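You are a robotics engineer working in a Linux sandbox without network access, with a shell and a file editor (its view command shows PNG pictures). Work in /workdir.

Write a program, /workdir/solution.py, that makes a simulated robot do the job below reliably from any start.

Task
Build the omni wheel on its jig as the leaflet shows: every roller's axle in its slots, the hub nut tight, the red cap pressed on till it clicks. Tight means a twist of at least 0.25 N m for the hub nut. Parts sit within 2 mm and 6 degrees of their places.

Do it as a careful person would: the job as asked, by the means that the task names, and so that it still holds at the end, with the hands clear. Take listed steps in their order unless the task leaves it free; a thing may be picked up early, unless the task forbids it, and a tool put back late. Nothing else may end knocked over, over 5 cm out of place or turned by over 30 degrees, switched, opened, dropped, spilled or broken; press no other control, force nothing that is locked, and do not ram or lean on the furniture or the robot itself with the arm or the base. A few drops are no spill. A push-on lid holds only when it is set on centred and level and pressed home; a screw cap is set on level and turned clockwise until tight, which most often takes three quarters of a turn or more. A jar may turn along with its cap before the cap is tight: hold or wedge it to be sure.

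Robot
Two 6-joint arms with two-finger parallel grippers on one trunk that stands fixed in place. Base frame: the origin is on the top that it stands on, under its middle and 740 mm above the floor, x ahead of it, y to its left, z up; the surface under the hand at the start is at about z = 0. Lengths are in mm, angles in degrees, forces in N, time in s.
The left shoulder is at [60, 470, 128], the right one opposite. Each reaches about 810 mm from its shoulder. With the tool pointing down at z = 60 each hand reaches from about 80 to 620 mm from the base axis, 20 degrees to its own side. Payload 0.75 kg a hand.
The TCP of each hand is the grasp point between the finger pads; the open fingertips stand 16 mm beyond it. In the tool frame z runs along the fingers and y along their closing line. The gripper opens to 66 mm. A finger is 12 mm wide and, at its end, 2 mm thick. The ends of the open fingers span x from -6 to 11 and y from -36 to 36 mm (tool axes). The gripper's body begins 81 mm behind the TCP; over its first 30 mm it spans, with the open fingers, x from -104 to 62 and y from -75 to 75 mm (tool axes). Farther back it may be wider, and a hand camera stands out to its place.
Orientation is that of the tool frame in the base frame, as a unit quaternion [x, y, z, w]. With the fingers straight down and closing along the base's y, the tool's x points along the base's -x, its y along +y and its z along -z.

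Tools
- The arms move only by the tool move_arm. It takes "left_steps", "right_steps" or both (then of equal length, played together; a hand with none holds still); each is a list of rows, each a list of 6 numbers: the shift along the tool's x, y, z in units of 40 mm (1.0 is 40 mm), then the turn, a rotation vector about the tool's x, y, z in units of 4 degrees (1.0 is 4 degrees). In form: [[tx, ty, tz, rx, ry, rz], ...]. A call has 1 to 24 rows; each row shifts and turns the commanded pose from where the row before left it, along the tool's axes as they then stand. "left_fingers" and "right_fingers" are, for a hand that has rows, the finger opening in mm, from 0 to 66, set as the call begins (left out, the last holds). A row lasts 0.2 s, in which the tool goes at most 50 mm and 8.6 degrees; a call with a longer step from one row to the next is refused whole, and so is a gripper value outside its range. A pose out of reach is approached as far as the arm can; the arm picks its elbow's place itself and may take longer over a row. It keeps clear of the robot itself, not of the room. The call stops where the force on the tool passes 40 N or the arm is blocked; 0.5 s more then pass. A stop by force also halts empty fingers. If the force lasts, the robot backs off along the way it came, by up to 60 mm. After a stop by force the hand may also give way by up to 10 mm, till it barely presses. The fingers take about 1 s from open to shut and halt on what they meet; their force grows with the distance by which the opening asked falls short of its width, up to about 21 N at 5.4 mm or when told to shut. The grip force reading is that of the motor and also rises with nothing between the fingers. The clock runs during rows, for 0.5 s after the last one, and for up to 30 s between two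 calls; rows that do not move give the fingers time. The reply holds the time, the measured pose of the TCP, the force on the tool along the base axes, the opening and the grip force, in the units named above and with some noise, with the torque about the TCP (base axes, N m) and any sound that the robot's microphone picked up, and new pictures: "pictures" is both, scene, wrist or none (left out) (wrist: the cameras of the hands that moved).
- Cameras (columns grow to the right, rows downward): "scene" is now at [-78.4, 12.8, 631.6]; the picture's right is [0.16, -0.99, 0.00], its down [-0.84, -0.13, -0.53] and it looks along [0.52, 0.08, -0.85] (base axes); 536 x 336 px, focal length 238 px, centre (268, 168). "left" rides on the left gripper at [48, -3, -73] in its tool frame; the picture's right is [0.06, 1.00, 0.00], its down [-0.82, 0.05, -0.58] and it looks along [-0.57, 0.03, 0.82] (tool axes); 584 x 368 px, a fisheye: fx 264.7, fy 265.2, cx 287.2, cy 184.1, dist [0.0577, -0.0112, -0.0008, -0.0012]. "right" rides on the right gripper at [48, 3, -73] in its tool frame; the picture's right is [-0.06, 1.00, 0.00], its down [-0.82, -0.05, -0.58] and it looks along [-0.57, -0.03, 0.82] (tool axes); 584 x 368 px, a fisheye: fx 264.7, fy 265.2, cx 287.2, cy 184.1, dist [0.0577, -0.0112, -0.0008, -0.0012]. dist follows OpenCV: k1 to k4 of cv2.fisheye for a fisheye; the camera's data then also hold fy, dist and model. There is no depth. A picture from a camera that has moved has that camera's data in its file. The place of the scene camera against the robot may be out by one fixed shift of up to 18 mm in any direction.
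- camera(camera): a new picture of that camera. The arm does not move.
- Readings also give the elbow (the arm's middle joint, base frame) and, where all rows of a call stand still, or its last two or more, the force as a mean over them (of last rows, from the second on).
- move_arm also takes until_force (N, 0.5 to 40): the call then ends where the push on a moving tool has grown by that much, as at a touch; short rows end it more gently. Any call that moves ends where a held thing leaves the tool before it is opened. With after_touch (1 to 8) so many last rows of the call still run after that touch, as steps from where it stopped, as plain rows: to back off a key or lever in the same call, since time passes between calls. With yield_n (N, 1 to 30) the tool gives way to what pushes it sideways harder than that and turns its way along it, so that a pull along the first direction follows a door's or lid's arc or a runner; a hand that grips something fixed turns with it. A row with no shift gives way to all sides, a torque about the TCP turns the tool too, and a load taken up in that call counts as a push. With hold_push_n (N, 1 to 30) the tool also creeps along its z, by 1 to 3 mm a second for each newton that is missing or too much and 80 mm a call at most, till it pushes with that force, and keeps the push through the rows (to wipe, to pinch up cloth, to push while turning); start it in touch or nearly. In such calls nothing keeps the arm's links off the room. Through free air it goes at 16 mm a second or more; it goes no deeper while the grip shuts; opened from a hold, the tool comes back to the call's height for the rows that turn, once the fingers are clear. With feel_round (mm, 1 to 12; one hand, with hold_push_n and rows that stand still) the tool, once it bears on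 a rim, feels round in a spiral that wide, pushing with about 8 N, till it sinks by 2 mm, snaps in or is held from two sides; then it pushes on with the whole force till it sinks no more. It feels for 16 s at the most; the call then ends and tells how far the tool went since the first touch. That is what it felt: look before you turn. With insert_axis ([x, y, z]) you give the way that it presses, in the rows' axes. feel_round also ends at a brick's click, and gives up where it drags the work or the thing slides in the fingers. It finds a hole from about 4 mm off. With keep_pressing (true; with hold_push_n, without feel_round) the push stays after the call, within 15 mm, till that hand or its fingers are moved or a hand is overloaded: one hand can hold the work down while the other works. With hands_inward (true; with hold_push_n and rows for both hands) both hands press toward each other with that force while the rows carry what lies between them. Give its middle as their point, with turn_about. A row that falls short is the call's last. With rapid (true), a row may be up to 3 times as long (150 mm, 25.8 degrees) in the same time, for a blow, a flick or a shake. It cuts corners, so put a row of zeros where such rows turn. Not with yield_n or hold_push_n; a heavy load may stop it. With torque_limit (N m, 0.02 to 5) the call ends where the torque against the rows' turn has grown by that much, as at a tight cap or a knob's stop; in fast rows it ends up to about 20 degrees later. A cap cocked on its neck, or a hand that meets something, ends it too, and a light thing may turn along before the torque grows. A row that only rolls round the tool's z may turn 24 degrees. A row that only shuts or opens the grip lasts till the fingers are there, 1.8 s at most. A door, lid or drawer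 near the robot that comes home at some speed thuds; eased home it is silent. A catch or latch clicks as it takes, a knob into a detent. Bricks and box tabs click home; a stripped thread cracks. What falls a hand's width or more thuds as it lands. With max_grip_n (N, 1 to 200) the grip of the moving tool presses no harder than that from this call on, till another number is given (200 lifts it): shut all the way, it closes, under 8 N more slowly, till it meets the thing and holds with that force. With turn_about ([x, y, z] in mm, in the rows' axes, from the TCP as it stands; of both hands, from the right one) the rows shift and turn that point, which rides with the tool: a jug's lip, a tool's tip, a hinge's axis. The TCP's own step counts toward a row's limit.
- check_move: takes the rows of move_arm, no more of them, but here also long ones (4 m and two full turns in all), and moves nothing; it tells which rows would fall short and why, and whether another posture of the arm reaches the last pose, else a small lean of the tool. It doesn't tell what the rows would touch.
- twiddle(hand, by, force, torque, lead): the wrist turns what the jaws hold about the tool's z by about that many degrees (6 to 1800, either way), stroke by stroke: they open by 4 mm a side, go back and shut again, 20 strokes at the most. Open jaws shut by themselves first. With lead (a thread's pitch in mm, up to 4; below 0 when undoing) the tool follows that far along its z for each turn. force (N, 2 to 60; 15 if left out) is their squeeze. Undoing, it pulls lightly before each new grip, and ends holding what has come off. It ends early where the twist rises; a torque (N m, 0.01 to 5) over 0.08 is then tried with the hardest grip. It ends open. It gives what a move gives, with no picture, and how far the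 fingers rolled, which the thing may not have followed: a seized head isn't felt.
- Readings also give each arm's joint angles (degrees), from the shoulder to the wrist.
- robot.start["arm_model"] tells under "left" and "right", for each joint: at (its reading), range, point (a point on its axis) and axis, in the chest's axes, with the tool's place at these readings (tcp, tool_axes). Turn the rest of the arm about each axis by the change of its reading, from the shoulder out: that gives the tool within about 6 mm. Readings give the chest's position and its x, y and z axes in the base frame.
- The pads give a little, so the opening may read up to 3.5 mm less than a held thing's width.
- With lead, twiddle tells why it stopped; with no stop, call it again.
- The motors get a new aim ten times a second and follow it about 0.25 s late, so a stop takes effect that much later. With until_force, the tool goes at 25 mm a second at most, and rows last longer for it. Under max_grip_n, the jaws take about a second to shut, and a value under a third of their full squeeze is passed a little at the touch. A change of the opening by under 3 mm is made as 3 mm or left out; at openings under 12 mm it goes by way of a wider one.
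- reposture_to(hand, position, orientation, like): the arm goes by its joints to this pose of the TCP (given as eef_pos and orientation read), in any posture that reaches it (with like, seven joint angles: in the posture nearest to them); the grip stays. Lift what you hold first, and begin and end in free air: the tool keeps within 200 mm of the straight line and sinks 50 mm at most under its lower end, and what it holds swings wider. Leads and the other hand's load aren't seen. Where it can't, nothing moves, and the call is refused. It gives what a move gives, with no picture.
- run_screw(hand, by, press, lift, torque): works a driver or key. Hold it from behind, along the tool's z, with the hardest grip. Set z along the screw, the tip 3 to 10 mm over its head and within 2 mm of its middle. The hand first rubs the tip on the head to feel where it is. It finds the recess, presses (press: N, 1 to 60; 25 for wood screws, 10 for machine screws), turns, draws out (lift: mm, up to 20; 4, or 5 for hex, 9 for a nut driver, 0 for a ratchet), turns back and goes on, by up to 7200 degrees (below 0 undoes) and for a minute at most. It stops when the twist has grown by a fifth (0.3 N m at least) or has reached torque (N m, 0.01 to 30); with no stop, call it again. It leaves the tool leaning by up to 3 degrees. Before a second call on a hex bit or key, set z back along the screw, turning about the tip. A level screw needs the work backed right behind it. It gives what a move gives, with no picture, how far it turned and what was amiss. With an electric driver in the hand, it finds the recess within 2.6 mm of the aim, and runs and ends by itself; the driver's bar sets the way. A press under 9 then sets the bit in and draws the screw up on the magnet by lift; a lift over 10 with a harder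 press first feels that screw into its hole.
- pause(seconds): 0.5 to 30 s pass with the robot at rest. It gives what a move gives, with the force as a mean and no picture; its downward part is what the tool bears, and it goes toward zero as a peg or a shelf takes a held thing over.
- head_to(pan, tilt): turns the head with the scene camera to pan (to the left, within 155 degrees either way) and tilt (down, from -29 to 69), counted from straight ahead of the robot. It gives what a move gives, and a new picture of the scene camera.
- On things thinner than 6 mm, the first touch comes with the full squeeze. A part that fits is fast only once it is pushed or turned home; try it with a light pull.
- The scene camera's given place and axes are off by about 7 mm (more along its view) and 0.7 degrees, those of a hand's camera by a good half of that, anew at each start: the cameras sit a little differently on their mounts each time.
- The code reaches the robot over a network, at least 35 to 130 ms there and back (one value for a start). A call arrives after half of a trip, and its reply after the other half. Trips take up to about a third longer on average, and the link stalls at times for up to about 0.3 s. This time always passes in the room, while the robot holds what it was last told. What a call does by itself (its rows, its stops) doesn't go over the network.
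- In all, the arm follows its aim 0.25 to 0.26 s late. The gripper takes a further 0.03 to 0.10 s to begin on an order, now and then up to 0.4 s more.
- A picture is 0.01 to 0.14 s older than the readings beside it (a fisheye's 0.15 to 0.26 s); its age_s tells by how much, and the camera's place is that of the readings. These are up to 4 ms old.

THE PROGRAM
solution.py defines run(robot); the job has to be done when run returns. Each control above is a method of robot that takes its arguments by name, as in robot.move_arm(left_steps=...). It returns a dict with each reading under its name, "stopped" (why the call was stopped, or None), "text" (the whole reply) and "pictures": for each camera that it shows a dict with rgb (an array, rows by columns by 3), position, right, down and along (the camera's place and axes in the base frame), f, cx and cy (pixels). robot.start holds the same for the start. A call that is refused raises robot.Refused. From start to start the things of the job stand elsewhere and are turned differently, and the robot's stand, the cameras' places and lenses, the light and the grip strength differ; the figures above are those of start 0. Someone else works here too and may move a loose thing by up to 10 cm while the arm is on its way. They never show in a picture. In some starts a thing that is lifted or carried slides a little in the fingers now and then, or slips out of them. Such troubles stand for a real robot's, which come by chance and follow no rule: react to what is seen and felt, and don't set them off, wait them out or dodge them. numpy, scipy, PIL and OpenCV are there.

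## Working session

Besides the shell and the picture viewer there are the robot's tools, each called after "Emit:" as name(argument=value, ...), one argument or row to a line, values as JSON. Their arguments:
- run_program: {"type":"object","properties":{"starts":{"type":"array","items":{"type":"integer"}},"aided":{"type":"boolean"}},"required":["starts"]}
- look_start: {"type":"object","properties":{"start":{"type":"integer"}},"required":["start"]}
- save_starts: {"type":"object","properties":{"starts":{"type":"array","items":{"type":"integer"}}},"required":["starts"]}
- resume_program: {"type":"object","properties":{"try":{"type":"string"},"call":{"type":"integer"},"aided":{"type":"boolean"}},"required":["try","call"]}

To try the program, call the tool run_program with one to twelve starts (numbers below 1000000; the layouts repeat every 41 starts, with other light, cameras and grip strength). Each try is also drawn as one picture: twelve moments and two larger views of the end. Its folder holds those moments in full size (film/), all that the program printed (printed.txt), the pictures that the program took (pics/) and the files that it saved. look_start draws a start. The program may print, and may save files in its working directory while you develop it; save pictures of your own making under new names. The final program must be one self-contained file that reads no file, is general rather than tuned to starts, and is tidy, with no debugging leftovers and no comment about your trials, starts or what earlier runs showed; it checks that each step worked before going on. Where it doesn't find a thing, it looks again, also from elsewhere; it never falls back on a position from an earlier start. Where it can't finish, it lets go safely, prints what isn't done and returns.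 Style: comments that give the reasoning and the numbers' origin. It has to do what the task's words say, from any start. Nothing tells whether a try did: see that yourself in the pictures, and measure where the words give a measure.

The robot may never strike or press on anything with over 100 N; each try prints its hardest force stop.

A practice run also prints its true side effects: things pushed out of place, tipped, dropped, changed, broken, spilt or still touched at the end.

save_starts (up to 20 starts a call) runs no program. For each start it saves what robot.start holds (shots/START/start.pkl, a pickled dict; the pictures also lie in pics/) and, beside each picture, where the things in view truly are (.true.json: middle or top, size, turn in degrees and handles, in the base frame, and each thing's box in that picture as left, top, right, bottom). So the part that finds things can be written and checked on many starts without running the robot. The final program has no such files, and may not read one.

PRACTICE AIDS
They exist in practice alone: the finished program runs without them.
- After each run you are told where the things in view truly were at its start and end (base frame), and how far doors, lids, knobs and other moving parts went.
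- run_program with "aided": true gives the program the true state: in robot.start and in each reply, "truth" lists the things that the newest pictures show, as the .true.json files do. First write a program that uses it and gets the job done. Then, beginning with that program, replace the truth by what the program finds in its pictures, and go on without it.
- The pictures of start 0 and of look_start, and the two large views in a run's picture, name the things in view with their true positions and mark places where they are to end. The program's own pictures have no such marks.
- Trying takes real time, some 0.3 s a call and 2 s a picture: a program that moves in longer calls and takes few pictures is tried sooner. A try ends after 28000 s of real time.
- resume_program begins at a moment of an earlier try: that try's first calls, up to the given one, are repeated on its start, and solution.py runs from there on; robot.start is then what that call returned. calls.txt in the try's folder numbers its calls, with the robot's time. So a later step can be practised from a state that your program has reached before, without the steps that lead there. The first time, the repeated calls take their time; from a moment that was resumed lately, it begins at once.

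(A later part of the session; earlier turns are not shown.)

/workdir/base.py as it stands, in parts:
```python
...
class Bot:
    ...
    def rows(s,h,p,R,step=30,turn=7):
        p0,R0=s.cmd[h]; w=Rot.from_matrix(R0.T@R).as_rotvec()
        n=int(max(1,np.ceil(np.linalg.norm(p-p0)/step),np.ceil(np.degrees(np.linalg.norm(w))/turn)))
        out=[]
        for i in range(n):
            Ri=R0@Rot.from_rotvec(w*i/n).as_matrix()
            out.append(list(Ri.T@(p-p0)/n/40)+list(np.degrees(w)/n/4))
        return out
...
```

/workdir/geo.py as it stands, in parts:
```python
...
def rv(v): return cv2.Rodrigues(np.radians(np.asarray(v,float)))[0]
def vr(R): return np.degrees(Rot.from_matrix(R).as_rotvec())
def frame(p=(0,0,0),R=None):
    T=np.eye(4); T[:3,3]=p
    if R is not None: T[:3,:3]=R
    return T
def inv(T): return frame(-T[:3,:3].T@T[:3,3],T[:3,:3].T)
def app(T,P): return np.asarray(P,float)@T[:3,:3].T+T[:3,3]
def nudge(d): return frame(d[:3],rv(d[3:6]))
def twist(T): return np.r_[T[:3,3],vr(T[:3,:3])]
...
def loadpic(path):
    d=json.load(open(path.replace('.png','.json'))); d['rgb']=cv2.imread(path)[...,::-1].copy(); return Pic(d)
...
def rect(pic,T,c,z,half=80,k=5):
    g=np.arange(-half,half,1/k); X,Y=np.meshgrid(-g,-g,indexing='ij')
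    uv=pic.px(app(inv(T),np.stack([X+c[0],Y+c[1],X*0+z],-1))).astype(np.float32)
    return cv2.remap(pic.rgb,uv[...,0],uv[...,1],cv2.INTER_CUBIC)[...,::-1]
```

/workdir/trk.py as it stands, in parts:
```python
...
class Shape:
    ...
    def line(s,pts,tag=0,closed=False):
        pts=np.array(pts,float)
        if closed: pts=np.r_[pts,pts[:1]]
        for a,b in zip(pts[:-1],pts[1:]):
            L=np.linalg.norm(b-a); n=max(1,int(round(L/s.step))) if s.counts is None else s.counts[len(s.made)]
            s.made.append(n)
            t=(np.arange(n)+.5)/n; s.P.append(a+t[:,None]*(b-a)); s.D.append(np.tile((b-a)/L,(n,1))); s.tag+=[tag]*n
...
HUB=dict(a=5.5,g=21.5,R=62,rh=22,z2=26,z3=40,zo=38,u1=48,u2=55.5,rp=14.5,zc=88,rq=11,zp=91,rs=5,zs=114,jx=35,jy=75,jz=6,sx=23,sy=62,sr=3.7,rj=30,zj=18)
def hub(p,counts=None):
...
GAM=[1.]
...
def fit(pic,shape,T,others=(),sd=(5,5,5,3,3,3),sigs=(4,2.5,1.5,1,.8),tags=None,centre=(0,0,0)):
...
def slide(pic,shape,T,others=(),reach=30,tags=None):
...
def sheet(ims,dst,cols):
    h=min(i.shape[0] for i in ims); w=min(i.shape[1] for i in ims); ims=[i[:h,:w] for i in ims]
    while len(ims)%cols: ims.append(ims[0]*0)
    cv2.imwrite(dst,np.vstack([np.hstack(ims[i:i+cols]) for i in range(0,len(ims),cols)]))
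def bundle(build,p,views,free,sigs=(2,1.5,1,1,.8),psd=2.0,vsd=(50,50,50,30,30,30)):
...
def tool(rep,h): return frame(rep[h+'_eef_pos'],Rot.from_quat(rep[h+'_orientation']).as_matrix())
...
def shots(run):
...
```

View /workdir/v/a.png

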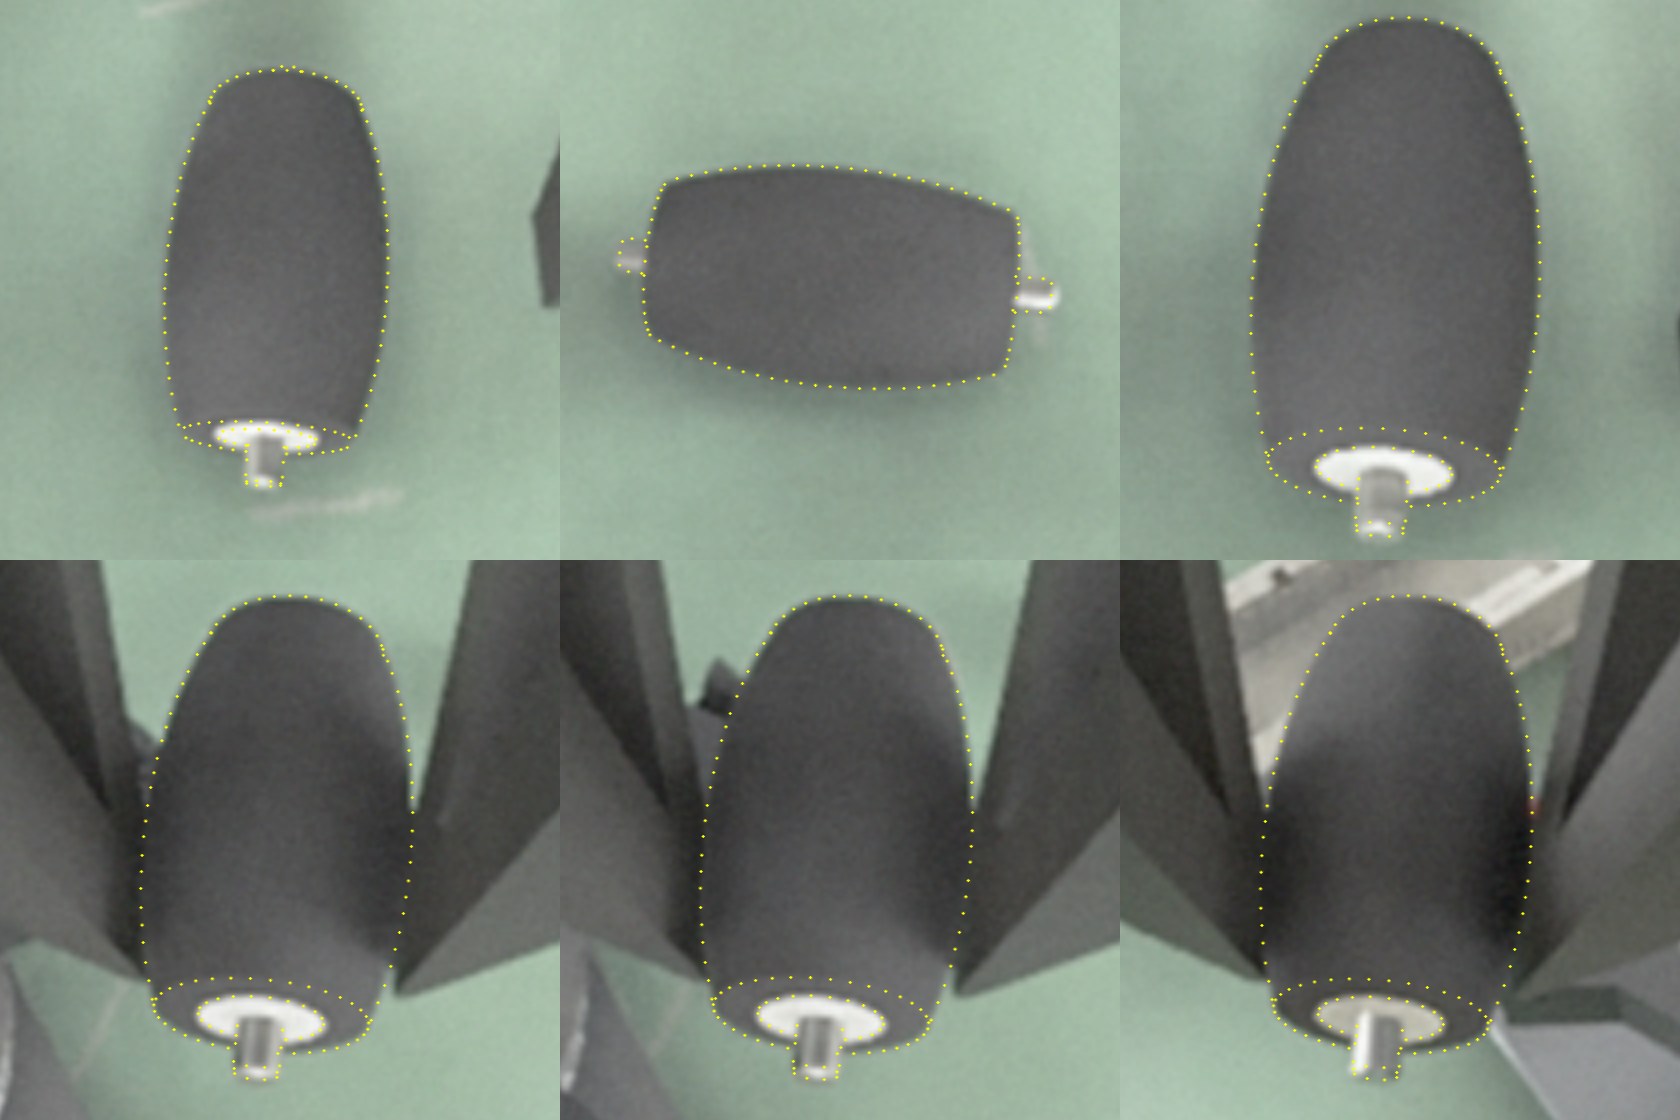

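```bash
cd /workdir; cat > kin.py <<'E'
from trk import *
np.set_printoptions(suppress=True,linewidth=200)
class Kin:
    def __init__(s,start,h):
        m=start['arm_model'][h]; J=[0,1,3,4,5,6]; s.h=h
        s.at=np.array(m['at'])[J]; s.pt=np.array(m['point'])[J]+[0,0,128]; s.ax=np.array(m['axis'])[J]; s.ax/=np.linalg.norm(s.ax,axis=1)[:,None]
        u,_,v=np.linalg.svd(np.array(m['tool_axes']).T); s.M=frame(np.array(m['tcp'])+[0,0,128],u@v); s.range=np.array(m['range'])[J]
    def fk(s,q):
        T=np.eye(4); A=[];P=[]
        for a,p,d in zip(s.ax,s.pt,q-s.at):
            A.append(T[:3,:3]@a); P.append(app(T,p)); R=rv(a*d); T=T@frame(p-R@p,R)
        T=T@s.M; A=np.array(A); s.A=A; s.P=np.array(P)
        return T,np.r_[np.cross(A,T[:3,3]-s.P).T*np.pi/180,A.T]
    def ik(s,T,q):
        q=np.array(q,float)
        for _ in range(30):
            X,J=s.fk(q); e=np.r_[T[:3,3]-X[:3,3],vr(T[:3,:3]@X[:3,:3].T)]
            d=np.linalg.solve(J.T@J+1e-4*np.eye(6),J.T@e); q+=d*min(1,15/abs(d).max()) if abs(d).max()>0 else 0
            if abs(d).max()<1e-4: break
        return q
    def read(s,r): return np.array(r[s.h+'_joint angles'])[[0,1,3,4,5,6]]
E
cat > f4.py <<'E'
from kin import *
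GAM[0]=1.5
m,c,h,_=pickle.load(open('f2.pkl','rb'))
W=shots('runs/007_start0'); log=pickle.load(open('runs/007_start0/log.pkl','rb'))
K=Kin(log[0][2],'left'); S=hub(h); H=frame((300,100,0),rv([0,0,180]))
X=[v for v in W if 25<=v['k']<81]
for v in X:
    T,s=slide(v['pic'],S,inv(v['pic'].T)@H,v['others'])
    v['T'],v['sc'],sd=fit(v['pic'],S,T,v['others'],sd=(10,10,10,4,4,4),centre=(0,0,40))
h=bundle(hub,h,X[30:],[k for k in HUB if k not in('R','zj','u2')],sigs=(1.5,1,1,.8))
S=hub(h)
for v in X: v['T'],v['sc'],sd=fit(v['pic'],S,v['T'],v['others'],sd=(10,10,10,4,4,4),centre=(0,0,40),sigs=(2,1,.8))
Cm=nudge(np.mean([twist(inv(v['tool'])@v['pic'].T) for v in X],0))
out=[]
for v in X:
    Tt=H@inv(v['T'])@inv(Cm); Tr=v['pic'].T@inv(Cm); Tr[:3,3]=v['tool'][:3,3]
    q=K.ik(Tr,K.read(v['rep'])); qt=K.ik(Tt,q)
    print(v['k'],round(v['sc'],2),q.round(2),(q-K.read(v['rep'])).round(1),'|',(Tt[:3,3]-Tr[:3,3]).round(1),(qt-q).round(2))
    out.append((v['k'],q,qt,Tr,Tt))
pickle.dump((h,out),open('f4.pkl','wb'))
E
time python3 f4.py
```

```text
rms 0.42 a=5.14(0.02) g=21.26(0.02) rh=21.79(0.03) z2=30.49(0.20) z3=46.86(0.19) zo=46.99(0.19) u1=47.80(0.04) rp=15.01(0.02) zc=88.40(0.23) rq=11.91(0.04) zp=92.89(0.23) rs=4.94(0.03) zs=113.05(0.24) jx=34.27(0.03) jy=74.32(0.06) jz=7.19(0.20) sx=24.09(0.06) sy=64.11(0.07) sr=3.42(0.04) rj=30.18(0.03)
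25 0.76 [57.65 10.87 92.05 -0.09 77.89  7.17] [-0.   0.1 -0.1  0.  -0.  -0. ] | [0.2 4.  4.6] [-0.33 -0.1  -0.75 -0.01  1.93  1.28]
26 0.76 [57.65 10.86 92.07 -1.18 77.51  7.74] [-0.1 -0.  -0.   0.   0.  -0.1] | [0.  4.  4.7] [-0.29 -0.14 -0.72 -0.02  1.91  1.33]
27 0.76 [58.83 10.87 94.46 -0.92 75.29  9.39] [ 0. -0. -0. -0. -0. -0.] | [0.4 4.  4.7] [-0.31 -0.18 -0.67 -0.06  1.86  1.27]
28 0.77 [57.22 10.85 96.1   1.07 74.23  6.57] [ 0.  -0.1  0.  -0.   0.  -0. ] | [0.3 4.  4.8] [-0.27 -0.17 -0.7  -0.16  1.93  1.39]
29 0.76 [57.94 10.84 96.12 -0.95 74.21  7.89] [-0.1  0.   0.   0.   0.  -0. ] | [0.  3.9 4.4] [-0.3  -0.15 -0.64 -0.    1.87  1.29]
30 0.75 [57.87 10.82 96.14  0.43 74.9   7.4 ] [-0.  0.  0.  0.  0.  0.] | [0.4 3.9 4.6] [-0.34 -0.12 -0.72 -0.03  1.92  1.27]
31 0.73 [57.83 10.64 96.11  1.1  74.65  6.27] [-0.1  0.   0.   0.  -0.  -0. ] | [0.1 3.9 4.5] [-0.32 -0.16 -0.64  0.01  1.84  1.23]
32 0.77 [57.05 10.59 94.03  0.   77.98  5.19] [-0. -0.  0.  0. -0. -0.] | [0.1 3.7 4.6] [-0.29 -0.08 -0.75 -0.05  1.91  1.38]
33 0.76 [57.03 10.62 94.2  -1.16 76.94  6.28] [ 0.  0.  0.  0.  0. -0.] | [0.2 4.  5.8] [-0.34 -0.1  -0.97  0.01  2.24  1.15]
34 0.75 [56.5  10.07 95.7   0.63 75.35  6.63] [-0. -0. -0.  0. -0.  0.] | [0.6 4.2 4.7] [-0.38 -0.13 -0.73 -0.06  1.92  1.19]
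35 0.76 [57.47 10.05 92.39 -0.43 79.46  7.96] [-0.   0.1 -0.  -0.  -0.   0.1] | [0.2 4.1 4.6] [-0.35 -0.1  -0.73  0.01  1.89  1.24]
36 0.75 [56.82 10.03 90.45 -2.04 81.12  6.58] [ 0.   0.  -0.   0.1  0.  -0. ] | [0.2 3.9 4.7] [-0.34 -0.03 -0.83  0.04  1.94  1.12]
37 0.75 [56.45  9.98 90.53 -1.81 80.28  5.68] [-0.1 -0.   0.1 -0.  -0.  -0. ] | [0.5 3.8 5.1] [-0.39  0.03 -1.01  0.09  2.09  1.12]
38 0.77 [55.82 10.02 90.49 -0.8  80.24  6.52] [ 0.   0.  -0.   0.  -0.1  0. ] | [0.6 4.2 5.1] [-0.44 -0.05 -0.91  0.09  2.03  1.12]
39 0.76 [55.66  9.96 91.73  0.99 79.62  3.67] [-0. -0.  0. -0.  0. -0.] | [1.  3.8 5. ] [-0.4   0.04 -1.   -0.06  2.05  1.19]
40 0.75 [56.61 10.   92.02 -0.71 79.49  5.41] [ 0.  0.  0. -0. -0.  0.] | [0.7 4.3 5. ] [-0.49 -0.07 -0.85  0.14  1.99  1.08]
41 0.75 [56.95  9.99 92.07 -1.34 79.49  5.87] [ 0.1 -0.   0.1 -0.  -0.   0.1] | [0.4 4.1 5. ] [-0.4  -0.08 -0.83  0.06  1.99  1.12]
42 0.75 [57.2  10.01 92.31 -1.43 78.92  6.72] [ 0.   0.  -0.1 -0.   0.   0. ] | [0.5 4.2 4.8] [-0.41 -0.08 -0.8   0.06  1.97  1.16]
43 0.76 [57.77  9.5  94.51 -0.17 78.21  7.55] [-0.  -0.   0.   0.   0.  -0.1] | [1.4 4.  4.3] [-0.34  0.11 -0.95 -0.29  2.06  1.29]
44 0.76 [57.49  9.42 91.27  0.56 81.1   6.25] [-0.   0.  -0.  -0.  -0.  -0.1] | [0.1 4.2 4.4] [-0.33 -0.06 -0.75 -0.02  1.95  1.25]
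45 0.74 [58.02  9.37 91.29 -1.38 80.53  8.92] [ 0.  -0.   0.1  0.  -0.1  0. ] | [0.  3.5 5. ] [-0.35  0.   -0.96  0.16  2.05  1.  ]
46 0.78 [58.22  9.45 92.66 -1.23 79.04  8.49] [ 0.   0.1 -0.  -0.   0.  -0. ] | [0.4 4.2 5.2] [-0.38 -0.09 -0.86  0.05  2.06  1.22]
47 0.75 [56.85  9.38 92.7   1.06 80.74  5.44] [-0.1 -0.   0.  -0.  -0.1  0. ] | [0.3 3.6 4.5] [-0.24 -0.12 -0.69 -0.19  1.71  1.37]
48 0.75 [57.94  9.07 93.56  0.67 80.06  7.08] [ 0.  -0.   0.1 -0.  -0.  -0. ] | [0.6 4.  4.8] [-0.42 -0.07 -0.8   0.05  1.94  1.25]
49 0.75 [58.36  8.73 94.45 -0.04 78.6   7.24] [-0.  0.  0. -0.  0.  0.] | [0.4 4.1 4.7] [-0.38 -0.06 -0.81  0.03  2.02  1.23]
50 0.75 [58.51  8.71 94.58 -0.24 78.51 10.04] [ 0.  0. -0. -0.  0.  0.] | [0.2 3.9 4.8] [-0.32 -0.1  -0.78 -0.01  1.96  1.31]
51 0.75 [59.02  8.71 94.9  -2.07 78.22 10.06] [ 0.  0. -0.  0.  0. -0.] | [0.2 4.1 4.9] [-0.37 -0.12 -0.77  0.08  1.98  1.2 ]
52 0.73 [58.71  8.65 94.35 -0.12 79.5   9.99] [ 0.  -0.1  0.  -0.  -0.  -0. ] | [0.4 3.9 4.8] [-0.24 -0.08 -0.79 -0.22  1.95  1.26]
53 0.76 [58.39  8.66 93.68 -0.02 80.41  8.04] [-0.  -0.  -0.  -0.   0.  -0.1] | [-0.1  4.   4.7] [-0.29 -0.12 -0.7  -0.01  1.91  1.35]
54 0.77 [57.81  8.23 95.85  0.75 76.34  7.74] [ 0.   0.   0.   0.1 -0.1 -0.1] | [0.2 4.2 4.9] [-0.35 -0.08 -0.84 -0.01  2.14  1.25]
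55 0.77 [58.59  8.12 93.78 -0.11 79.11  8.2 ] [-0.  0. -0. -0.  0. -0.] | [0.4 4.1 4.2] [-0.4  -0.12 -0.65  0.07  1.76  1.24]
56 0.75 [58.65  7.32 95.86 -0.45 77.29  9.81] [ 0.  0. -0.  0. -0.  0.] | [0.3 4.  4.6] [-0.34 -0.12 -0.74 -0.03  1.9   1.28]
57 0.76 [57.67  7.28 95.91  1.48 77.53  7.97] [-0.  -0.   0.  -0.  -0.1 -0. ] | [0.4 4.2 4.8] [-0.36 -0.14 -0.74 -0.05  1.93  1.26]
58 0.76 [58.61  7.3  95.82 -0.86 77.5   8.  ] [ 0. -0.  0.  0.  0. -0.] | [0.3 4.4 4.6] [-0.41 -0.19 -0.64  0.08  1.84  1.17]
59 0.77 [58.64  7.24 94.34 -1.25 79.01  7.8 ] [ 0.  -0.1  0.   0.1  0.  -0. ] | [0.3 4.  4.6] [-0.37 -0.05 -0.82  0.03  1.97  1.25]
60 0.76 [57.59  7.29 95.17  0.51 77.49  6.8 ] [-0.  -0.   0.1  0.  -0.  -0. ] | [0.2 4.1 4.8] [-0.27 -0.12 -0.77 -0.17  1.95  1.35]
61 0.77 [56.48  7.3  95.64  3.   76.84  7.23] [-0.  0.  0.  0.  0.  0.] | [0.3 4.4 4.8] [-0.34 -0.16 -0.72 -0.13  1.94  1.3 ]
62 0.75 [57.08  7.91 95.66  1.56 77.62  7.1 ] [-0.   0.   0.1 -0.   0.   0. ] | [0.4 4.  4.6] [-0.37 -0.11 -0.74 -0.01  1.9   1.25]
63 0.75 [59.15  8.73 95.61 -1.25 77.62  7.72] [-0.1  0.   0.   0.   0.   0. ] | [0.2 4.1 4.8] [-0.38 -0.16 -0.7   0.09  1.9   1.17]
64 0.74 [60.11  8.85 97.91 -1.55 71.59 11.52] [ 0.  -0.   0.   0.1 -0.   0. ] | [0.1 4.7 5. ] [-0.36 -0.21 -0.71  0.03  2.15  1.21]
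65 0.77 [51.24  8.76 96.28 13.67 73.54 17.76] [ 0.   0.1 -0.   0.1 -0.1 -0. ] | [0.6 4.1 4.6] [-0.45 -0.04 -0.86 -0.09  2.08  1.41]
66 0.76 [ 55.25  12.8   87.6  -10.06  80.   -16.58] [ 0.1 -0.   0.  -0.1 -0.   0. ] | [-0.5  4.4  4.9] [-0.26 -0.14 -0.74 -0.01  1.98  1.42]
67 0.75 [ 51.3   12.73  88.83   6.69  79.56 -16.21] [ 0.  0.  0. -0. -0. -0.] | [0.7 4.5 4.8] [-0.38 -0.11 -0.77 -0.22  1.9   1.36]
68 0.78 [ 58.85   4.73 101.98   6.22  57.51  65.89] [-0.  -0.1  0.1  0.  -0.1 -0.1] | [0.5 3.  3.6] [-0.3  -0.09 -0.77 -0.04  1.81  1.28]
69 0.76 [58.41 11.28 89.34 -0.03 82.23 -7.6 ] [ 0.  -0.  -0.1 -0.   0.   0. ] | [0.6 4.6 5.2] [-0.4  -0.15 -0.76 -0.02  1.97  1.21]
70 0.79 [65.01 15.73 83.44 -8.36 84.85 64.94] [ 0.  -0.1  0.1  0.  -0.   0. ] | [0.8 1.9 4.6] [-0.11  0.29 -1.24 -0.19  1.95  1.41]
71 0.75 [ 60.66  27.26  65.55  -3.33  96.96 106.58] [-0.  -0.   0.1 -0.  -0.1 -0. ] | [2.6 0.8 5.4] [-0.24  1.01 -2.55 -0.23  2.64  1.26]
72 0.77 [53.95  9.59 94.8  11.18 71.95  1.13] [-0.1 -0.  -0.  -0.  -0.1  0. ] | [0.4 4.3 4.6] [-0.42 -0.06 -0.88 -0.07  2.17  1.38]
73 0.79 [ 66.17  27.    68.8  -12.34 104.71  55.07] [-0.  -0.1  0.1  0.1 -0.1  0.1] | [0.6 0.9 5.2] [-0.05  0.45 -1.49 -0.3   1.92  1.23]
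74 0.75 [ 54.9   11.87  90.9    5.58  81.39 -17.95] [ 0. -0.  0. -0. -0.  0.] | [1.  4.5 5. ] [-0.47 -0.05 -0.85 -0.08  2.06  1.3 ]
75 0.77 [59.08 17.27 81.66 -1.95 94.97 25.49] [-0.  -0.  -0.   0.1 -0.  -0. ] | [0.7 2.6 5.6] [-0.18  0.19 -1.19 -0.2   2.02  1.41]
76 0.79 [63.42 13.56 88.78 -5.38 73.66 93.51] [ 0.  -0.   0.1  0.  -0.1  0. ] | [1.5 2.  4.2] [-0.2   0.36 -1.37 -0.15  2.13  1.37]
77 0.82 [ 70.96  12.68  93.04 -25.49  74.1   92.8 ] [ 0.1 -0.   0.   0.  -0.1  0. ] | [0.8 1.8 3.7] [-0.05  0.17 -0.89 -0.13  1.61  1.18]
78 0.78 [58.45 15.36 83.95  6.29 81.41 58.18] [ 0.  -0.   0.  -0.  -0.1 -0. ] | [1.3 2.8 4.5] [-0.12  0.14 -1.1  -0.5   1.86  1.72]
79 0.73 [ 48.43  16.14  82.77   8.3   85.07 -47.03] [ 0.  -0.1 -0.  -0.  -0.  -0. ] | [0.9 5.  5. ] [-0.47 -0.03 -0.89 -0.16  2.04  1.48]
80 0.81 [63.02 14.25 85.64 -2.72 75.77 92.96] [ 0.  -0.   0.  -0.  -0.1  0.1] | [1.4 2.2 3.8] [-0.19  0.3  -1.2  -0.21  1.91  1.43]
real	0m6.099s
user	0m11.556s
sys	0m0.392s
```

```bash
cd /workdir; cat > f5.py <<'E'
from kin import *
log=pickle.load(open('runs/007_start0/log.pkl','rb'))
K=Kin(log[0][2],'left'); C=tool(log[0][2],'left'); qp=None; rows=[]
for k,(n,a,r) in enumerate(log):
    if n=='reposture_to' and a['hand']=='left': C=frame(a['position'],Rot.from_quat(a['orientation']).as_matrix())
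    if n=='move_arm' and 'left_steps' in a:
        for s in a['left_steps']: C=C@nudge(np.array(s)*[40,40,40,4,4,4])
    if 'left_eef_pos' not in r or k>82: continue
    q=K.ik(tool(r,'left'),K.read(r)); qc=K.ik(C,q)
    if k>=22:
        T,J=K.fk(q); F=np.r_[r['left_force'],np.array(r['left_wrist_torque'])*1000]; Jr=J.copy(); Jr[:3]*=180/np.pi
        rows.append(np.r_[qc-q,q-qp,Jr.T@F/1000])
    qp=q
R=np.array(rows)
im=np.full((700,1800,3),255,np.uint8)
for j in range(6):
    for row,(xs,ys) in enumerate([(np.sign(R[:,6+j])*np.minimum(abs(R[:,6+j]),4)**.5*70,R[:,j]*100),(R[:,j]*100,R[:,12+j]*[40,40,60,300,300,300][j])]):
        ox,oy=150+300*j,175+350*row
        cv2.line(im,(ox-140,oy),(ox+140,oy),(0,0,0)); cv2.line(im,(ox,oy-170),(ox,oy+170),(0,0,0))
        for t in (-100,-50,50,100): cv2.line(im,(ox-140,oy+t),(ox+140,oy+t),(220,220,220))
        for x,y in zip(xs,ys): cv2.circle(im,(int(ox+x),int(oy-y)),3,(0,0,255),-1)
    p=np.polyfit(R[:,j],R[:,12+j],1); mv=R[:,6+j]
    print(j,'kp Nm/deg',p.round(3),'res',np.std(np.polyval(p,R[:,j])-R[:,12+j]).round(3),'up',R[mv>.3,j].mean().round(2),R[mv>.3,j].std().round(2),'dn',R[mv<-.3,j].mean().round(2),R[mv<-.3,j].std().round(2))
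cv2.imwrite('v/a.png',im)
E
python3 f5.py
```

```text
0 kp Nm/deg [-0.735 -0.025] res 0.232 up 0.15 0.1 dn -0.18 0.14
1 kp Nm/deg [0.063 0.199] res 0.556 up -0.12 0.22 dn -2.09 0.54
2 kp Nm/deg [-3.054 -0.665] res 1.13 up 0.09 0.37 dn -0.56 0.3
3 kp Nm/deg [0.15  0.002] res 0.125 up 0.17 0.13 dn -0.11 0.14
4 kp Nm/deg [ 1.54  -0.041] res 0.964 up 0.09 0.25 dn -0.25 0.2
5 kp Nm/deg [-0.04   0.003] res 0.024 up 0.26 0.19 dn -0.19 0.2
```

View /workdir/v/a.png

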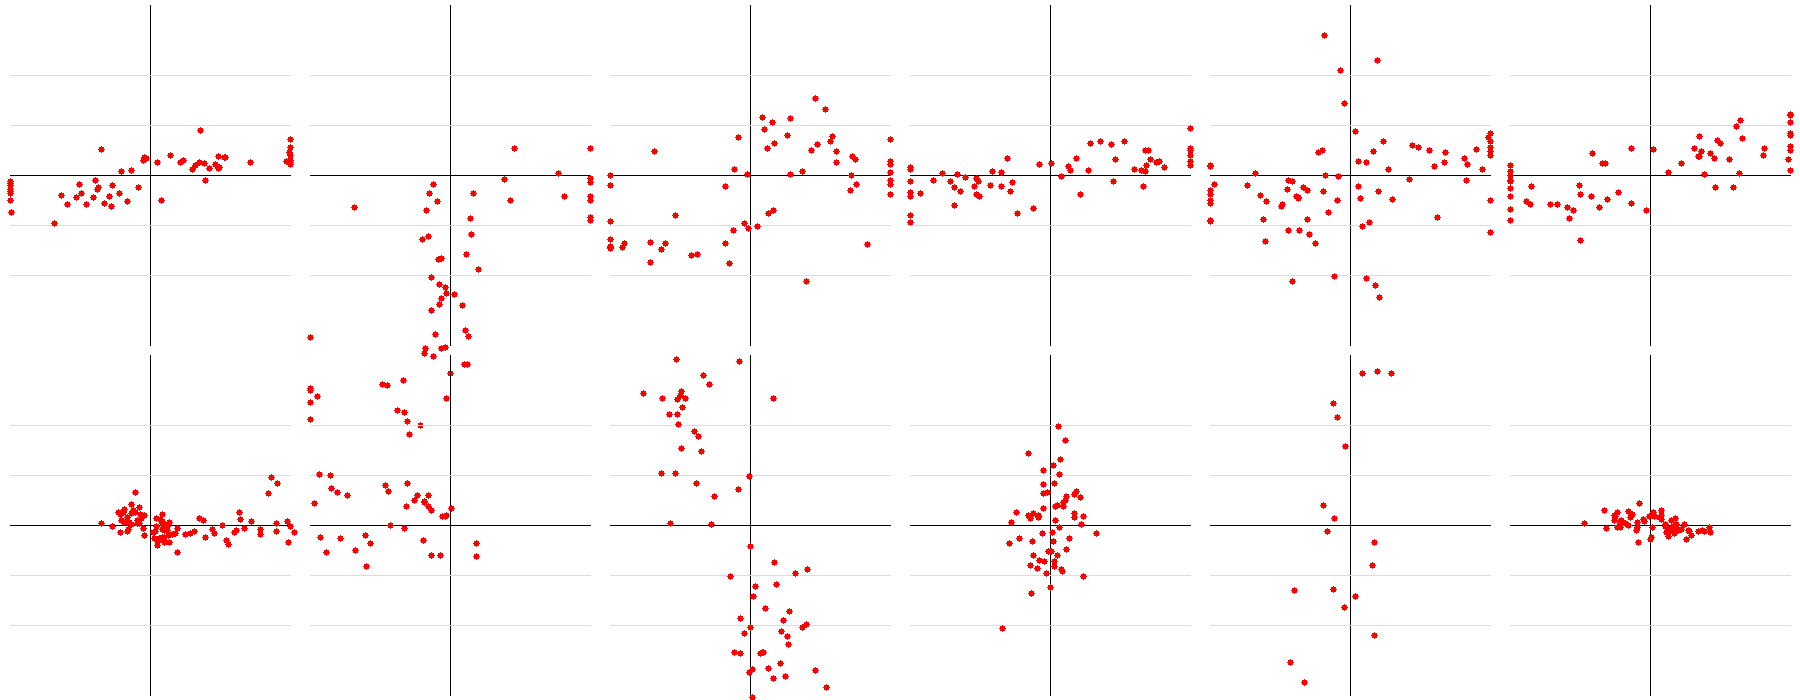

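```bash
cd /workdir; cat > f5.py <<'E'
from kin import *
import sys
log=pickle.load(open(sys.argv[1]+'/log.pkl','rb'))
K=Kin(log[0][2],'left'); C=tool(log[0][2],'left'); qp=qcp=np.zeros(6); rows=[]
for k,(n,a,r) in enumerate(log):
    if n=='reposture_to' and a['hand']=='left': C=frame(a['position'],Rot.from_quat(a['orientation']).as_matrix())
    if n=='move_arm' and 'left_steps' in a:
        for s in a['left_steps']: C=C@nudge(np.array(s)*[40,40,40,4,4,4])
    if 'left_eef_pos' not in r: continue
    q=K.ik(tool(r,'left'),K.read(r)); qc=K.ik(C,q)
    f=lambda v:' '.join(f'{x:5.2f}' for x in v)
    if int(sys.argv[2])<=k<int(sys.argv[3]): print(k,'dc',f(qc-qcp),'| dq',f(q-qp),'| e',f(qc-q))
    qp=q;qcp=qc
E
python3 f5.py runs/007_start0 24 60; python3 f5.py runs/005_start0 18 50
```

```text
24 dc -14.32  4.56 -0.33 -0.01 -4.22 -14.32 | dq -14.69  2.38  0.64  0.07 -3.75 -14.70 | e -0.11  0.02 -1.07  0.08 -0.09 -0.07
25 dc -0.02 -0.36  0.26  0.03 -0.44 -0.39 | dq -0.16  0.09 -0.12  0.00 -0.37 -0.68 | e  0.04 -0.43 -0.69  0.12 -0.15  0.22
26 dc  0.13  0.13  0.38 -1.41 -0.41  0.75 | dq -0.00 -0.03  0.07 -1.10 -0.44  0.75 | e  0.17 -0.27 -0.38 -0.19 -0.12  0.22
27 dc  1.16 -0.48  2.61  0.54 -2.11  1.43 | dq  1.16  0.05  2.33  0.30 -2.13  1.64 | e  0.17 -0.80 -0.10  0.05 -0.10  0.01
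28 dc -1.97 -1.06  1.77  2.16 -1.11 -3.20 | dq -1.59  0.04  1.54  1.97 -0.92 -2.90 | e -0.20 -1.90  0.13  0.24 -0.29 -0.30
29 dc  0.99  0.48 -0.36 -2.34  0.38  1.75 | dq  0.72 -0.07  0.11 -2.03 -0.15  1.29 | e  0.06 -1.35 -0.35 -0.07  0.25  0.16
30 dc -0.44  0.16 -0.14  1.60  0.44 -1.00 | dq -0.11 -0.00 -0.01  1.47  0.73 -0.52 | e -0.27 -1.19 -0.48  0.06 -0.04 -0.32
31 dc  0.04 -1.50  0.83  0.80 -0.90 -1.33 | dq  0.03 -0.18 -0.03  0.53 -0.25 -0.99 | e -0.25 -2.51  0.38  0.33 -0.69 -0.66
32 dc -0.86  1.80 -3.09 -1.56  4.20 -0.90 | dq -0.82 -0.09 -2.03 -1.01  3.25 -1.21 | e -0.29 -0.62 -0.68 -0.22  0.26 -0.36
33 dc  0.13 -0.92  1.12 -1.06 -1.54  1.69 | dq -0.03  0.07  0.12 -1.16 -0.97  1.02 | e -0.13 -1.61  0.32 -0.12 -0.31  0.31
34 dc -0.53 -1.31  1.43  1.81 -1.52  0.36 | dq -0.53 -0.56  1.52  1.80 -1.62  0.40 | e -0.13 -2.35  0.23 -0.11 -0.21  0.27
35 dc  1.20  1.17 -4.30 -1.03  4.78  1.02 | dq  1.00  0.00 -3.34 -1.10  4.16  1.42 | e  0.07 -1.19 -0.73 -0.03  0.41 -0.13
36 dc -0.94  0.09 -0.91 -1.76  0.73 -1.60 | dq -0.64 -0.07 -1.87 -1.63  1.57 -1.41 | e -0.22 -1.03  0.23 -0.16 -0.42 -0.32
37 dc -0.49 -0.29  0.37  0.81 -0.91 -0.86 | dq -0.43 -0.02  0.03  0.34 -0.78 -0.98 | e -0.28 -1.29  0.57  0.31 -0.55 -0.20
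38 dc -0.43  0.05 -0.07  0.72  0.25  1.47 | dq -0.56 -0.01  0.04  0.88 -0.15  0.93 | e -0.15 -1.23  0.46  0.16 -0.16  0.35
39 dc -0.22 -1.01  1.36  1.93 -0.90 -3.35 | dq -0.18 -0.00  1.16  1.85 -0.51 -2.89 | e -0.19 -2.24  0.66  0.24 -0.56 -0.12
40 dc  1.22  0.73  0.01 -1.97  0.44  2.24 | dq  0.96  0.05  0.28 -1.73 -0.12  1.76 | e  0.07 -1.55  0.39  0.00 -0.00  0.37
41 dc  0.35  0.44 -0.06 -0.64 -0.04  0.51 | dq  0.37 -0.02  0.06 -0.67 -0.03  0.50 | e  0.06 -1.09  0.27  0.03 -0.02  0.39
42 dc  0.26 -0.55  0.07 -0.03 -0.73  0.64 | dq  0.19 -0.04  0.33  0.03 -0.69  0.86 | e  0.13 -1.60  0.01 -0.02 -0.06  0.16
43 dc  0.44 -0.90  2.10  1.49 -0.74  0.57 | dq  0.63 -0.44  2.11  1.13 -0.58  0.86 | e -0.06 -2.06 -0.00  0.33 -0.22 -0.13
44 dc -0.55  1.58 -3.88  0.73  3.14 -1.62 | dq -0.30 -0.12 -3.20  0.76  2.82 -1.31 | e -0.31 -0.36 -0.69  0.30  0.10 -0.44
45 dc  0.93 -0.51  0.70 -2.28 -0.86  3.25 | dq  0.49 -0.03 -0.00 -1.85 -0.53  2.61 | e  0.13 -0.84  0.01 -0.12 -0.23  0.20
46 dc  0.24 -0.99  1.77  0.26 -1.74 -0.82 | dq  0.22  0.06  1.39  0.09 -1.52 -0.38 | e  0.14 -1.89  0.38  0.05 -0.45 -0.24
47 dc -1.81  0.76 -0.99  2.39  2.40 -3.12 | dq -1.37 -0.00 -0.05  2.30  1.83 -3.10 | e -0.29 -1.13 -0.56  0.13  0.13 -0.27
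48 dc  1.61 -1.71  1.80 -0.72 -1.07  2.49 | dq  1.14 -0.37  0.94 -0.47 -0.80  1.68 | e  0.18 -2.47  0.30 -0.12 -0.14  0.54
49 dc  0.34 -0.46  1.35 -0.70 -1.98 -0.23 | dq  0.42 -0.34  0.88 -0.72 -1.45  0.20 | e  0.10 -2.59  0.77 -0.10 -0.67  0.12
50 dc  0.18  0.61 -0.14 -0.29  0.38  2.81 | dq  0.08  0.00  0.10 -0.05 -0.03  2.66 | e  0.20 -1.99  0.53 -0.34 -0.25  0.27
51 dc  0.77  1.13  0.38 -1.82 -0.67 -0.00 | dq  0.51 -0.02  0.34 -1.85 -0.33  0.00 | e  0.45 -0.84  0.57 -0.31 -0.59  0.26
52 dc -0.84 -1.03 -1.92  2.30  2.13 -0.16 | dq -0.28 -0.06 -0.56  1.90  1.29  0.07 | e -0.11 -1.81 -0.79  0.10  0.25  0.03
53 dc -0.44  0.54 -0.71  0.21  0.98 -2.33 | dq -0.34  0.03 -0.70  0.14  0.95 -2.01 | e -0.21 -1.30 -0.81  0.17  0.27 -0.30
54 dc -0.45 -1.49  3.14  0.60 -4.60  0.01 | dq -0.61 -0.41  2.15  0.83 -4.04 -0.40 | e -0.05 -2.38  0.18 -0.07 -0.29  0.12
55 dc  1.02  1.58 -3.06 -1.05  3.14  0.49 | dq  0.87 -0.15 -2.01 -1.04  2.69  0.60 | e  0.10 -0.64 -0.88 -0.07  0.17  0.01
56 dc  0.07 -2.26  2.80 -0.54 -1.97  2.01 | dq -0.01 -0.80  2.08 -0.22 -1.82  1.54 | e  0.18 -2.11 -0.16 -0.39  0.01  0.48
57 dc -1.31  0.38 -0.37  2.29  0.35 -2.50 | dq -0.95 -0.00 -0.00  1.87  0.31 -1.73 | e -0.18 -1.73 -0.53  0.03  0.05 -0.29
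58 dc  1.32 -0.02  0.54 -2.35 -0.52  0.49 | dq  0.95 -0.02 -0.05 -2.34 -0.09 -0.07 | e  0.19 -1.74  0.05  0.02 -0.38  0.27
59 dc -0.05  1.47 -2.19 -0.51  1.93 -0.63 | dq -0.01 -0.08 -1.45 -0.32  1.47 -0.07 | e  0.14 -0.19 -0.68 -0.17  0.09 -0.29
18 dc -0.11  0.11 -0.15 -0.00  0.04 -0.11 | dq -0.12 -0.02 -0.02  0.09 -0.01 -0.28 | e -0.39 -1.05 -0.46  0.22  0.06 -0.36
19 dc -0.11  0.11 -0.15 -0.00  0.04 -0.11 | dq -0.18 -0.00 -0.07 -0.00  0.08 -0.18 | e -0.32 -0.94 -0.54  0.22  0.03 -0.30
20 dc -0.11  0.11 -0.16 -0.00  0.04 -0.11 | dq -0.02  0.00 -0.20  0.04  0.04 -0.02 | e -0.42 -0.83 -0.50  0.18  0.04 -0.39
21 dc -0.11  0.11 -0.16 -0.00  0.04 -0.11 | dq -0.00 -0.02 -0.24 -0.16  0.22  0.02 | e -0.53 -0.70 -0.41  0.34 -0.14 -0.52
22 dc -0.11  0.11 -0.16 -0.00  0.05 -0.11 | dq -0.13 -0.04 -0.20  0.08 -0.07 -0.15 | e -0.50 -0.55 -0.37  0.25 -0.02 -0.49
23 dc -0.11  0.11 -0.16 -0.00  0.05 -0.11 | dq -0.21 -0.07 -0.02  0.04 -0.07 -0.22 | e -0.40 -0.37 -0.51  0.22  0.09 -0.38
24 dc  0.11 -0.11  0.16  0.00 -0.05  0.11 | dq -0.00  0.02 -0.07 -0.00  0.05 -0.00 | e -0.29 -0.50 -0.28  0.22  0.00 -0.26
25 dc  0.11 -0.11  0.16  0.00 -0.05  0.11 | dq -0.01  0.01 -0.05 -0.00  0.04 -0.01 | e -0.17 -0.62 -0.08  0.22 -0.08 -0.14
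26 dc  0.11 -0.11  0.16  0.00 -0.04  0.11 | dq  0.01  0.01 -0.04  0.00  0.02  0.01 | e -0.06 -0.74  0.11  0.22 -0.15 -0.04
27 dc  0.11 -0.11  0.16  0.00 -0.04  0.11 | dq  0.07 -0.04  0.04 -0.06 -0.10  0.08 | e -0.02 -0.81  0.23  0.27 -0.10 -0.01
28 dc  0.11 -0.11  0.15  0.00 -0.04  0.11 | dq  0.02  0.00 -0.02  0.00  0.02  0.02 | e  0.07 -0.92  0.40  0.27 -0.17  0.09
29 dc  0.11 -0.11  0.15  0.00 -0.04  0.11 | dq  0.06 -0.02  0.00  0.00  0.01  0.06 | e  0.12 -1.01  0.55  0.27 -0.22  0.14
30 dc  0.11 -0.11  0.15  0.00 -0.04  0.11 | dq  0.12 -0.00  0.04  0.06  0.06  0.11 | e  0.12 -1.12  0.67  0.21 -0.33  0.14
31 dc  0.11 -0.11  0.15  0.00 -0.04  0.11 | dq  0.15 -0.00  0.02  0.00 -0.02  0.15 | e  0.08 -1.23  0.80  0.21 -0.35  0.11
32 dc -0.08 -0.16  0.22 -0.00 -0.06 -0.08 | dq  0.07  0.03  0.19 -0.08  0.09  0.08 | e -0.06 -1.42  0.82  0.29 -0.50 -0.05
33 dc -0.08 -0.16  0.22 -0.00 -0.06 -0.08 | dq  0.00 -0.00  0.36  0.07  0.00 -0.01 | e -0.14 -1.57  0.68  0.22 -0.56 -0.12
34 dc -0.08 -0.16  0.22 -0.00 -0.06 -0.08 | dq -0.01 -0.18  0.51 -0.04 -0.17 -0.00 | e -0.22 -1.55  0.39  0.26 -0.45 -0.20
35 dc -0.08 -0.16  0.22 -0.00 -0.06 -0.08 | dq -0.01 -0.01  0.05 -0.00 -0.04 -0.01 | e -0.29 -1.70  0.56  0.26 -0.47 -0.27
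36 dc -0.08 -0.16  0.22 -0.00 -0.06 -0.08 | dq  0.00 -0.03  0.04  0.00 -0.01  0.00 | e -0.37 -1.83  0.74  0.26 -0.52 -0.36
37 dc -0.08 -0.16  0.21 -0.00 -0.06 -0.08 | dq  0.02 -0.27  0.24 -0.06 -0.07  0.03 | e -0.47 -1.72  0.71  0.32 -0.51 -0.47
38 dc  0.08  0.16 -0.21  0.00  0.06  0.08 | dq -0.02 -0.03  0.06 -0.00 -0.03 -0.02 | e -0.38 -1.53  0.44  0.32 -0.42 -0.37
39 dc  0.08  0.16 -0.22  0.00  0.06  0.08 | dq -0.00 -0.00 -0.01  0.00  0.02 -0.00 | e -0.30 -1.37  0.24  0.32 -0.38 -0.29
40 dc  0.08  0.16 -0.22  0.00  0.06  0.08 | dq -0.01  0.00 -0.05 -0.00  0.04 -0.01 | e -0.21 -1.22  0.07  0.32 -0.36 -0.20
41 dc  0.08  0.16 -0.22  0.00  0.06  0.08 | dq -0.03 -0.02 -0.04  0.10 -0.01 -0.05 | e -0.10 -1.05 -0.11  0.22 -0.29 -0.07
42 dc  0.08  0.16 -0.22  0.00  0.06  0.08 | dq  0.03 -0.04 -0.04 -0.06 -0.02  0.04 | e -0.05 -0.85 -0.29  0.28 -0.21 -0.03
43 dc  0.08  0.16 -0.22  0.00  0.06  0.08 | dq  0.03 -0.03 -0.01 -0.06 -0.05  0.04 | e -0.00 -0.66 -0.49  0.33 -0.10  0.00
44 dc  0.08  0.16 -0.22  0.00  0.06  0.08 | dq -0.01 -0.03 -0.26  0.08 -0.03 -0.02 | e  0.09 -0.48 -0.46  0.25 -0.01  0.11
45 dc  0.08  0.16 -0.22  0.00  0.06  0.08 | dq  0.12  0.05 -0.25 -0.06  0.10  0.12 | e  0.05 -0.37 -0.43  0.31 -0.04  0.06
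46 dc  0.00 -0.03 -0.16 -0.00  0.18  0.00 | dq  0.07 -0.01 -0.13 -0.06  0.03  0.07 | e -0.02 -0.39 -0.46  0.36  0.11 -0.01
47 dc  0.00 -0.03 -0.16 -0.00  0.18  0.00 | dq  0.01 -0.02 -0.02  0.00  0.03  0.01 | e -0.03 -0.40 -0.60  0.36  0.26 -0.03
48 dc  0.00 -0.02 -0.16 -0.00  0.18  0.00 | dq  0.03 -0.01 -0.51  0.00  0.52  0.03 | e -0.06 -0.41 -0.25  0.36 -0.08 -0.05
49 dc  0.00 -0.02 -0.16 -0.00  0.18  0.00 | dq -0.00 -0.01 -0.05  0.00  0.05 -0.00 | e -0.06 -0.43 -0.37  0.36  0.05 -0.05
```

```bash
cd /workdir; cat > lay.py <<'E'
from kin import *
def truth(s):
    d={}
    for t in (s,s+41):
        for f in glob.glob(f'shots/{t}/pics/*.true.json'):
            for x in json.load(open(f))['things']:
                if not any(k[0]==x['name'] and np.hypot(*(np.array(k[1])-x['centre'])[:2])<12 for k in d): d[(x['name'],tuple(x['centre']))]=x
    return list(d.values())
if __name__=='__main__':
    ims=[]
    for s in range(41):
        T=truth(s); pic=loadpic(f'shots/{s}/pics/000_scene.png')
        hub=[t['centre'] for t in T if t['name']=='hub plate']; racks=[t for t in T if t['name']=='roller rack']
        out=[]
        for t in T:
            if t['name'] in('rubber roller','hub nut','thread cap'):
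                c=np.array(t['centre'][:2]); msg=''
                if hub and np.hypot(*(c-hub[0][:2]-[2,0]))<100: msg+=f" hub{(c-hub[0][:2]-[2,0]).astype(int)}"
                for r in racks:
                    l=rv([0,0,r['yaw']])[:2,:2].T@(c-r['centre'][:2])
                    if abs(l[0])<52 and abs(l[1])<140: msg+=f" rack{l.round().astype(int)}"
                if np.hypot(*c)<100: msg+=f' pole{c.astype(int)}'
                for o in T:
                    if o is not t and o['name']!='roller rack' and o['name']!='hub plate':
                        dd=np.hypot(*(c-o['centre'][:2]))-o['size'][1]/2-t['size'][1]/2
                        if dd<18: msg+=f" {o['name'][:6]}{dd:.0f}"
                if msg: out.append(f"{t['name'].split()[1]} y{t['yaw']:.0f} z{t['centre'][2]:.0f}{msg}")
        print(s,len(racks),'; '.join(out))
        ims.append(rect(pic,pic.T,(330,0),0,330,0.42))
    sheet([np.ascontiguousarray(i) for i in ims[:36]],'v/a.png',6)
E
python3 lay.py
```

```text
0 1 roller y96 z12 hub[ 87 -33]
1 1 cap y26 z7 hub[-14  92]
2 2 
3 1 
4 2 
5 2 
6 1 
7 1 roller y-87 z12 hub[ 89 -39]
8 1 nut y-104 z6 hub[ -2 -96]
9 2 cap y74 z7 hub[-44  69]
10 2 roller y171 z16 rack[-5 17]
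11 2 
12 1 
13 2 roller y22 z13 rack[  -5 -134]
14 2 cap y-66 z7 hub[94 22]
15 1 roller y-17 z16 rack[-5 15]
16 2 roller y-179 z16 rack[ 9 90]
17 2 
18 1 cap y-165 z7 hub[64 -4]
19 1 nut y167 z6 hub[-72 -29]
20 1 
21 1 
22 1 
23 1 
24 1 
25 1 roller y165 z12 pole[ 93 -12]
26 1 
27 1 nut y152 z6 hub[96 -9]
28 1 
29 1 
30 1 
31 1 
32 1 roller y-160 z12 hub[-4 96]; cap y-104 z7 hub[91 -6]
33 1 cap y134 z7 hub[70 -6]
34 1 roller y-179 z16 rack[-3 18]
35 1 cap y-8 z7 hub[29 87]
36 2 
37 1 
38 1 
39 1 
40 2 
```

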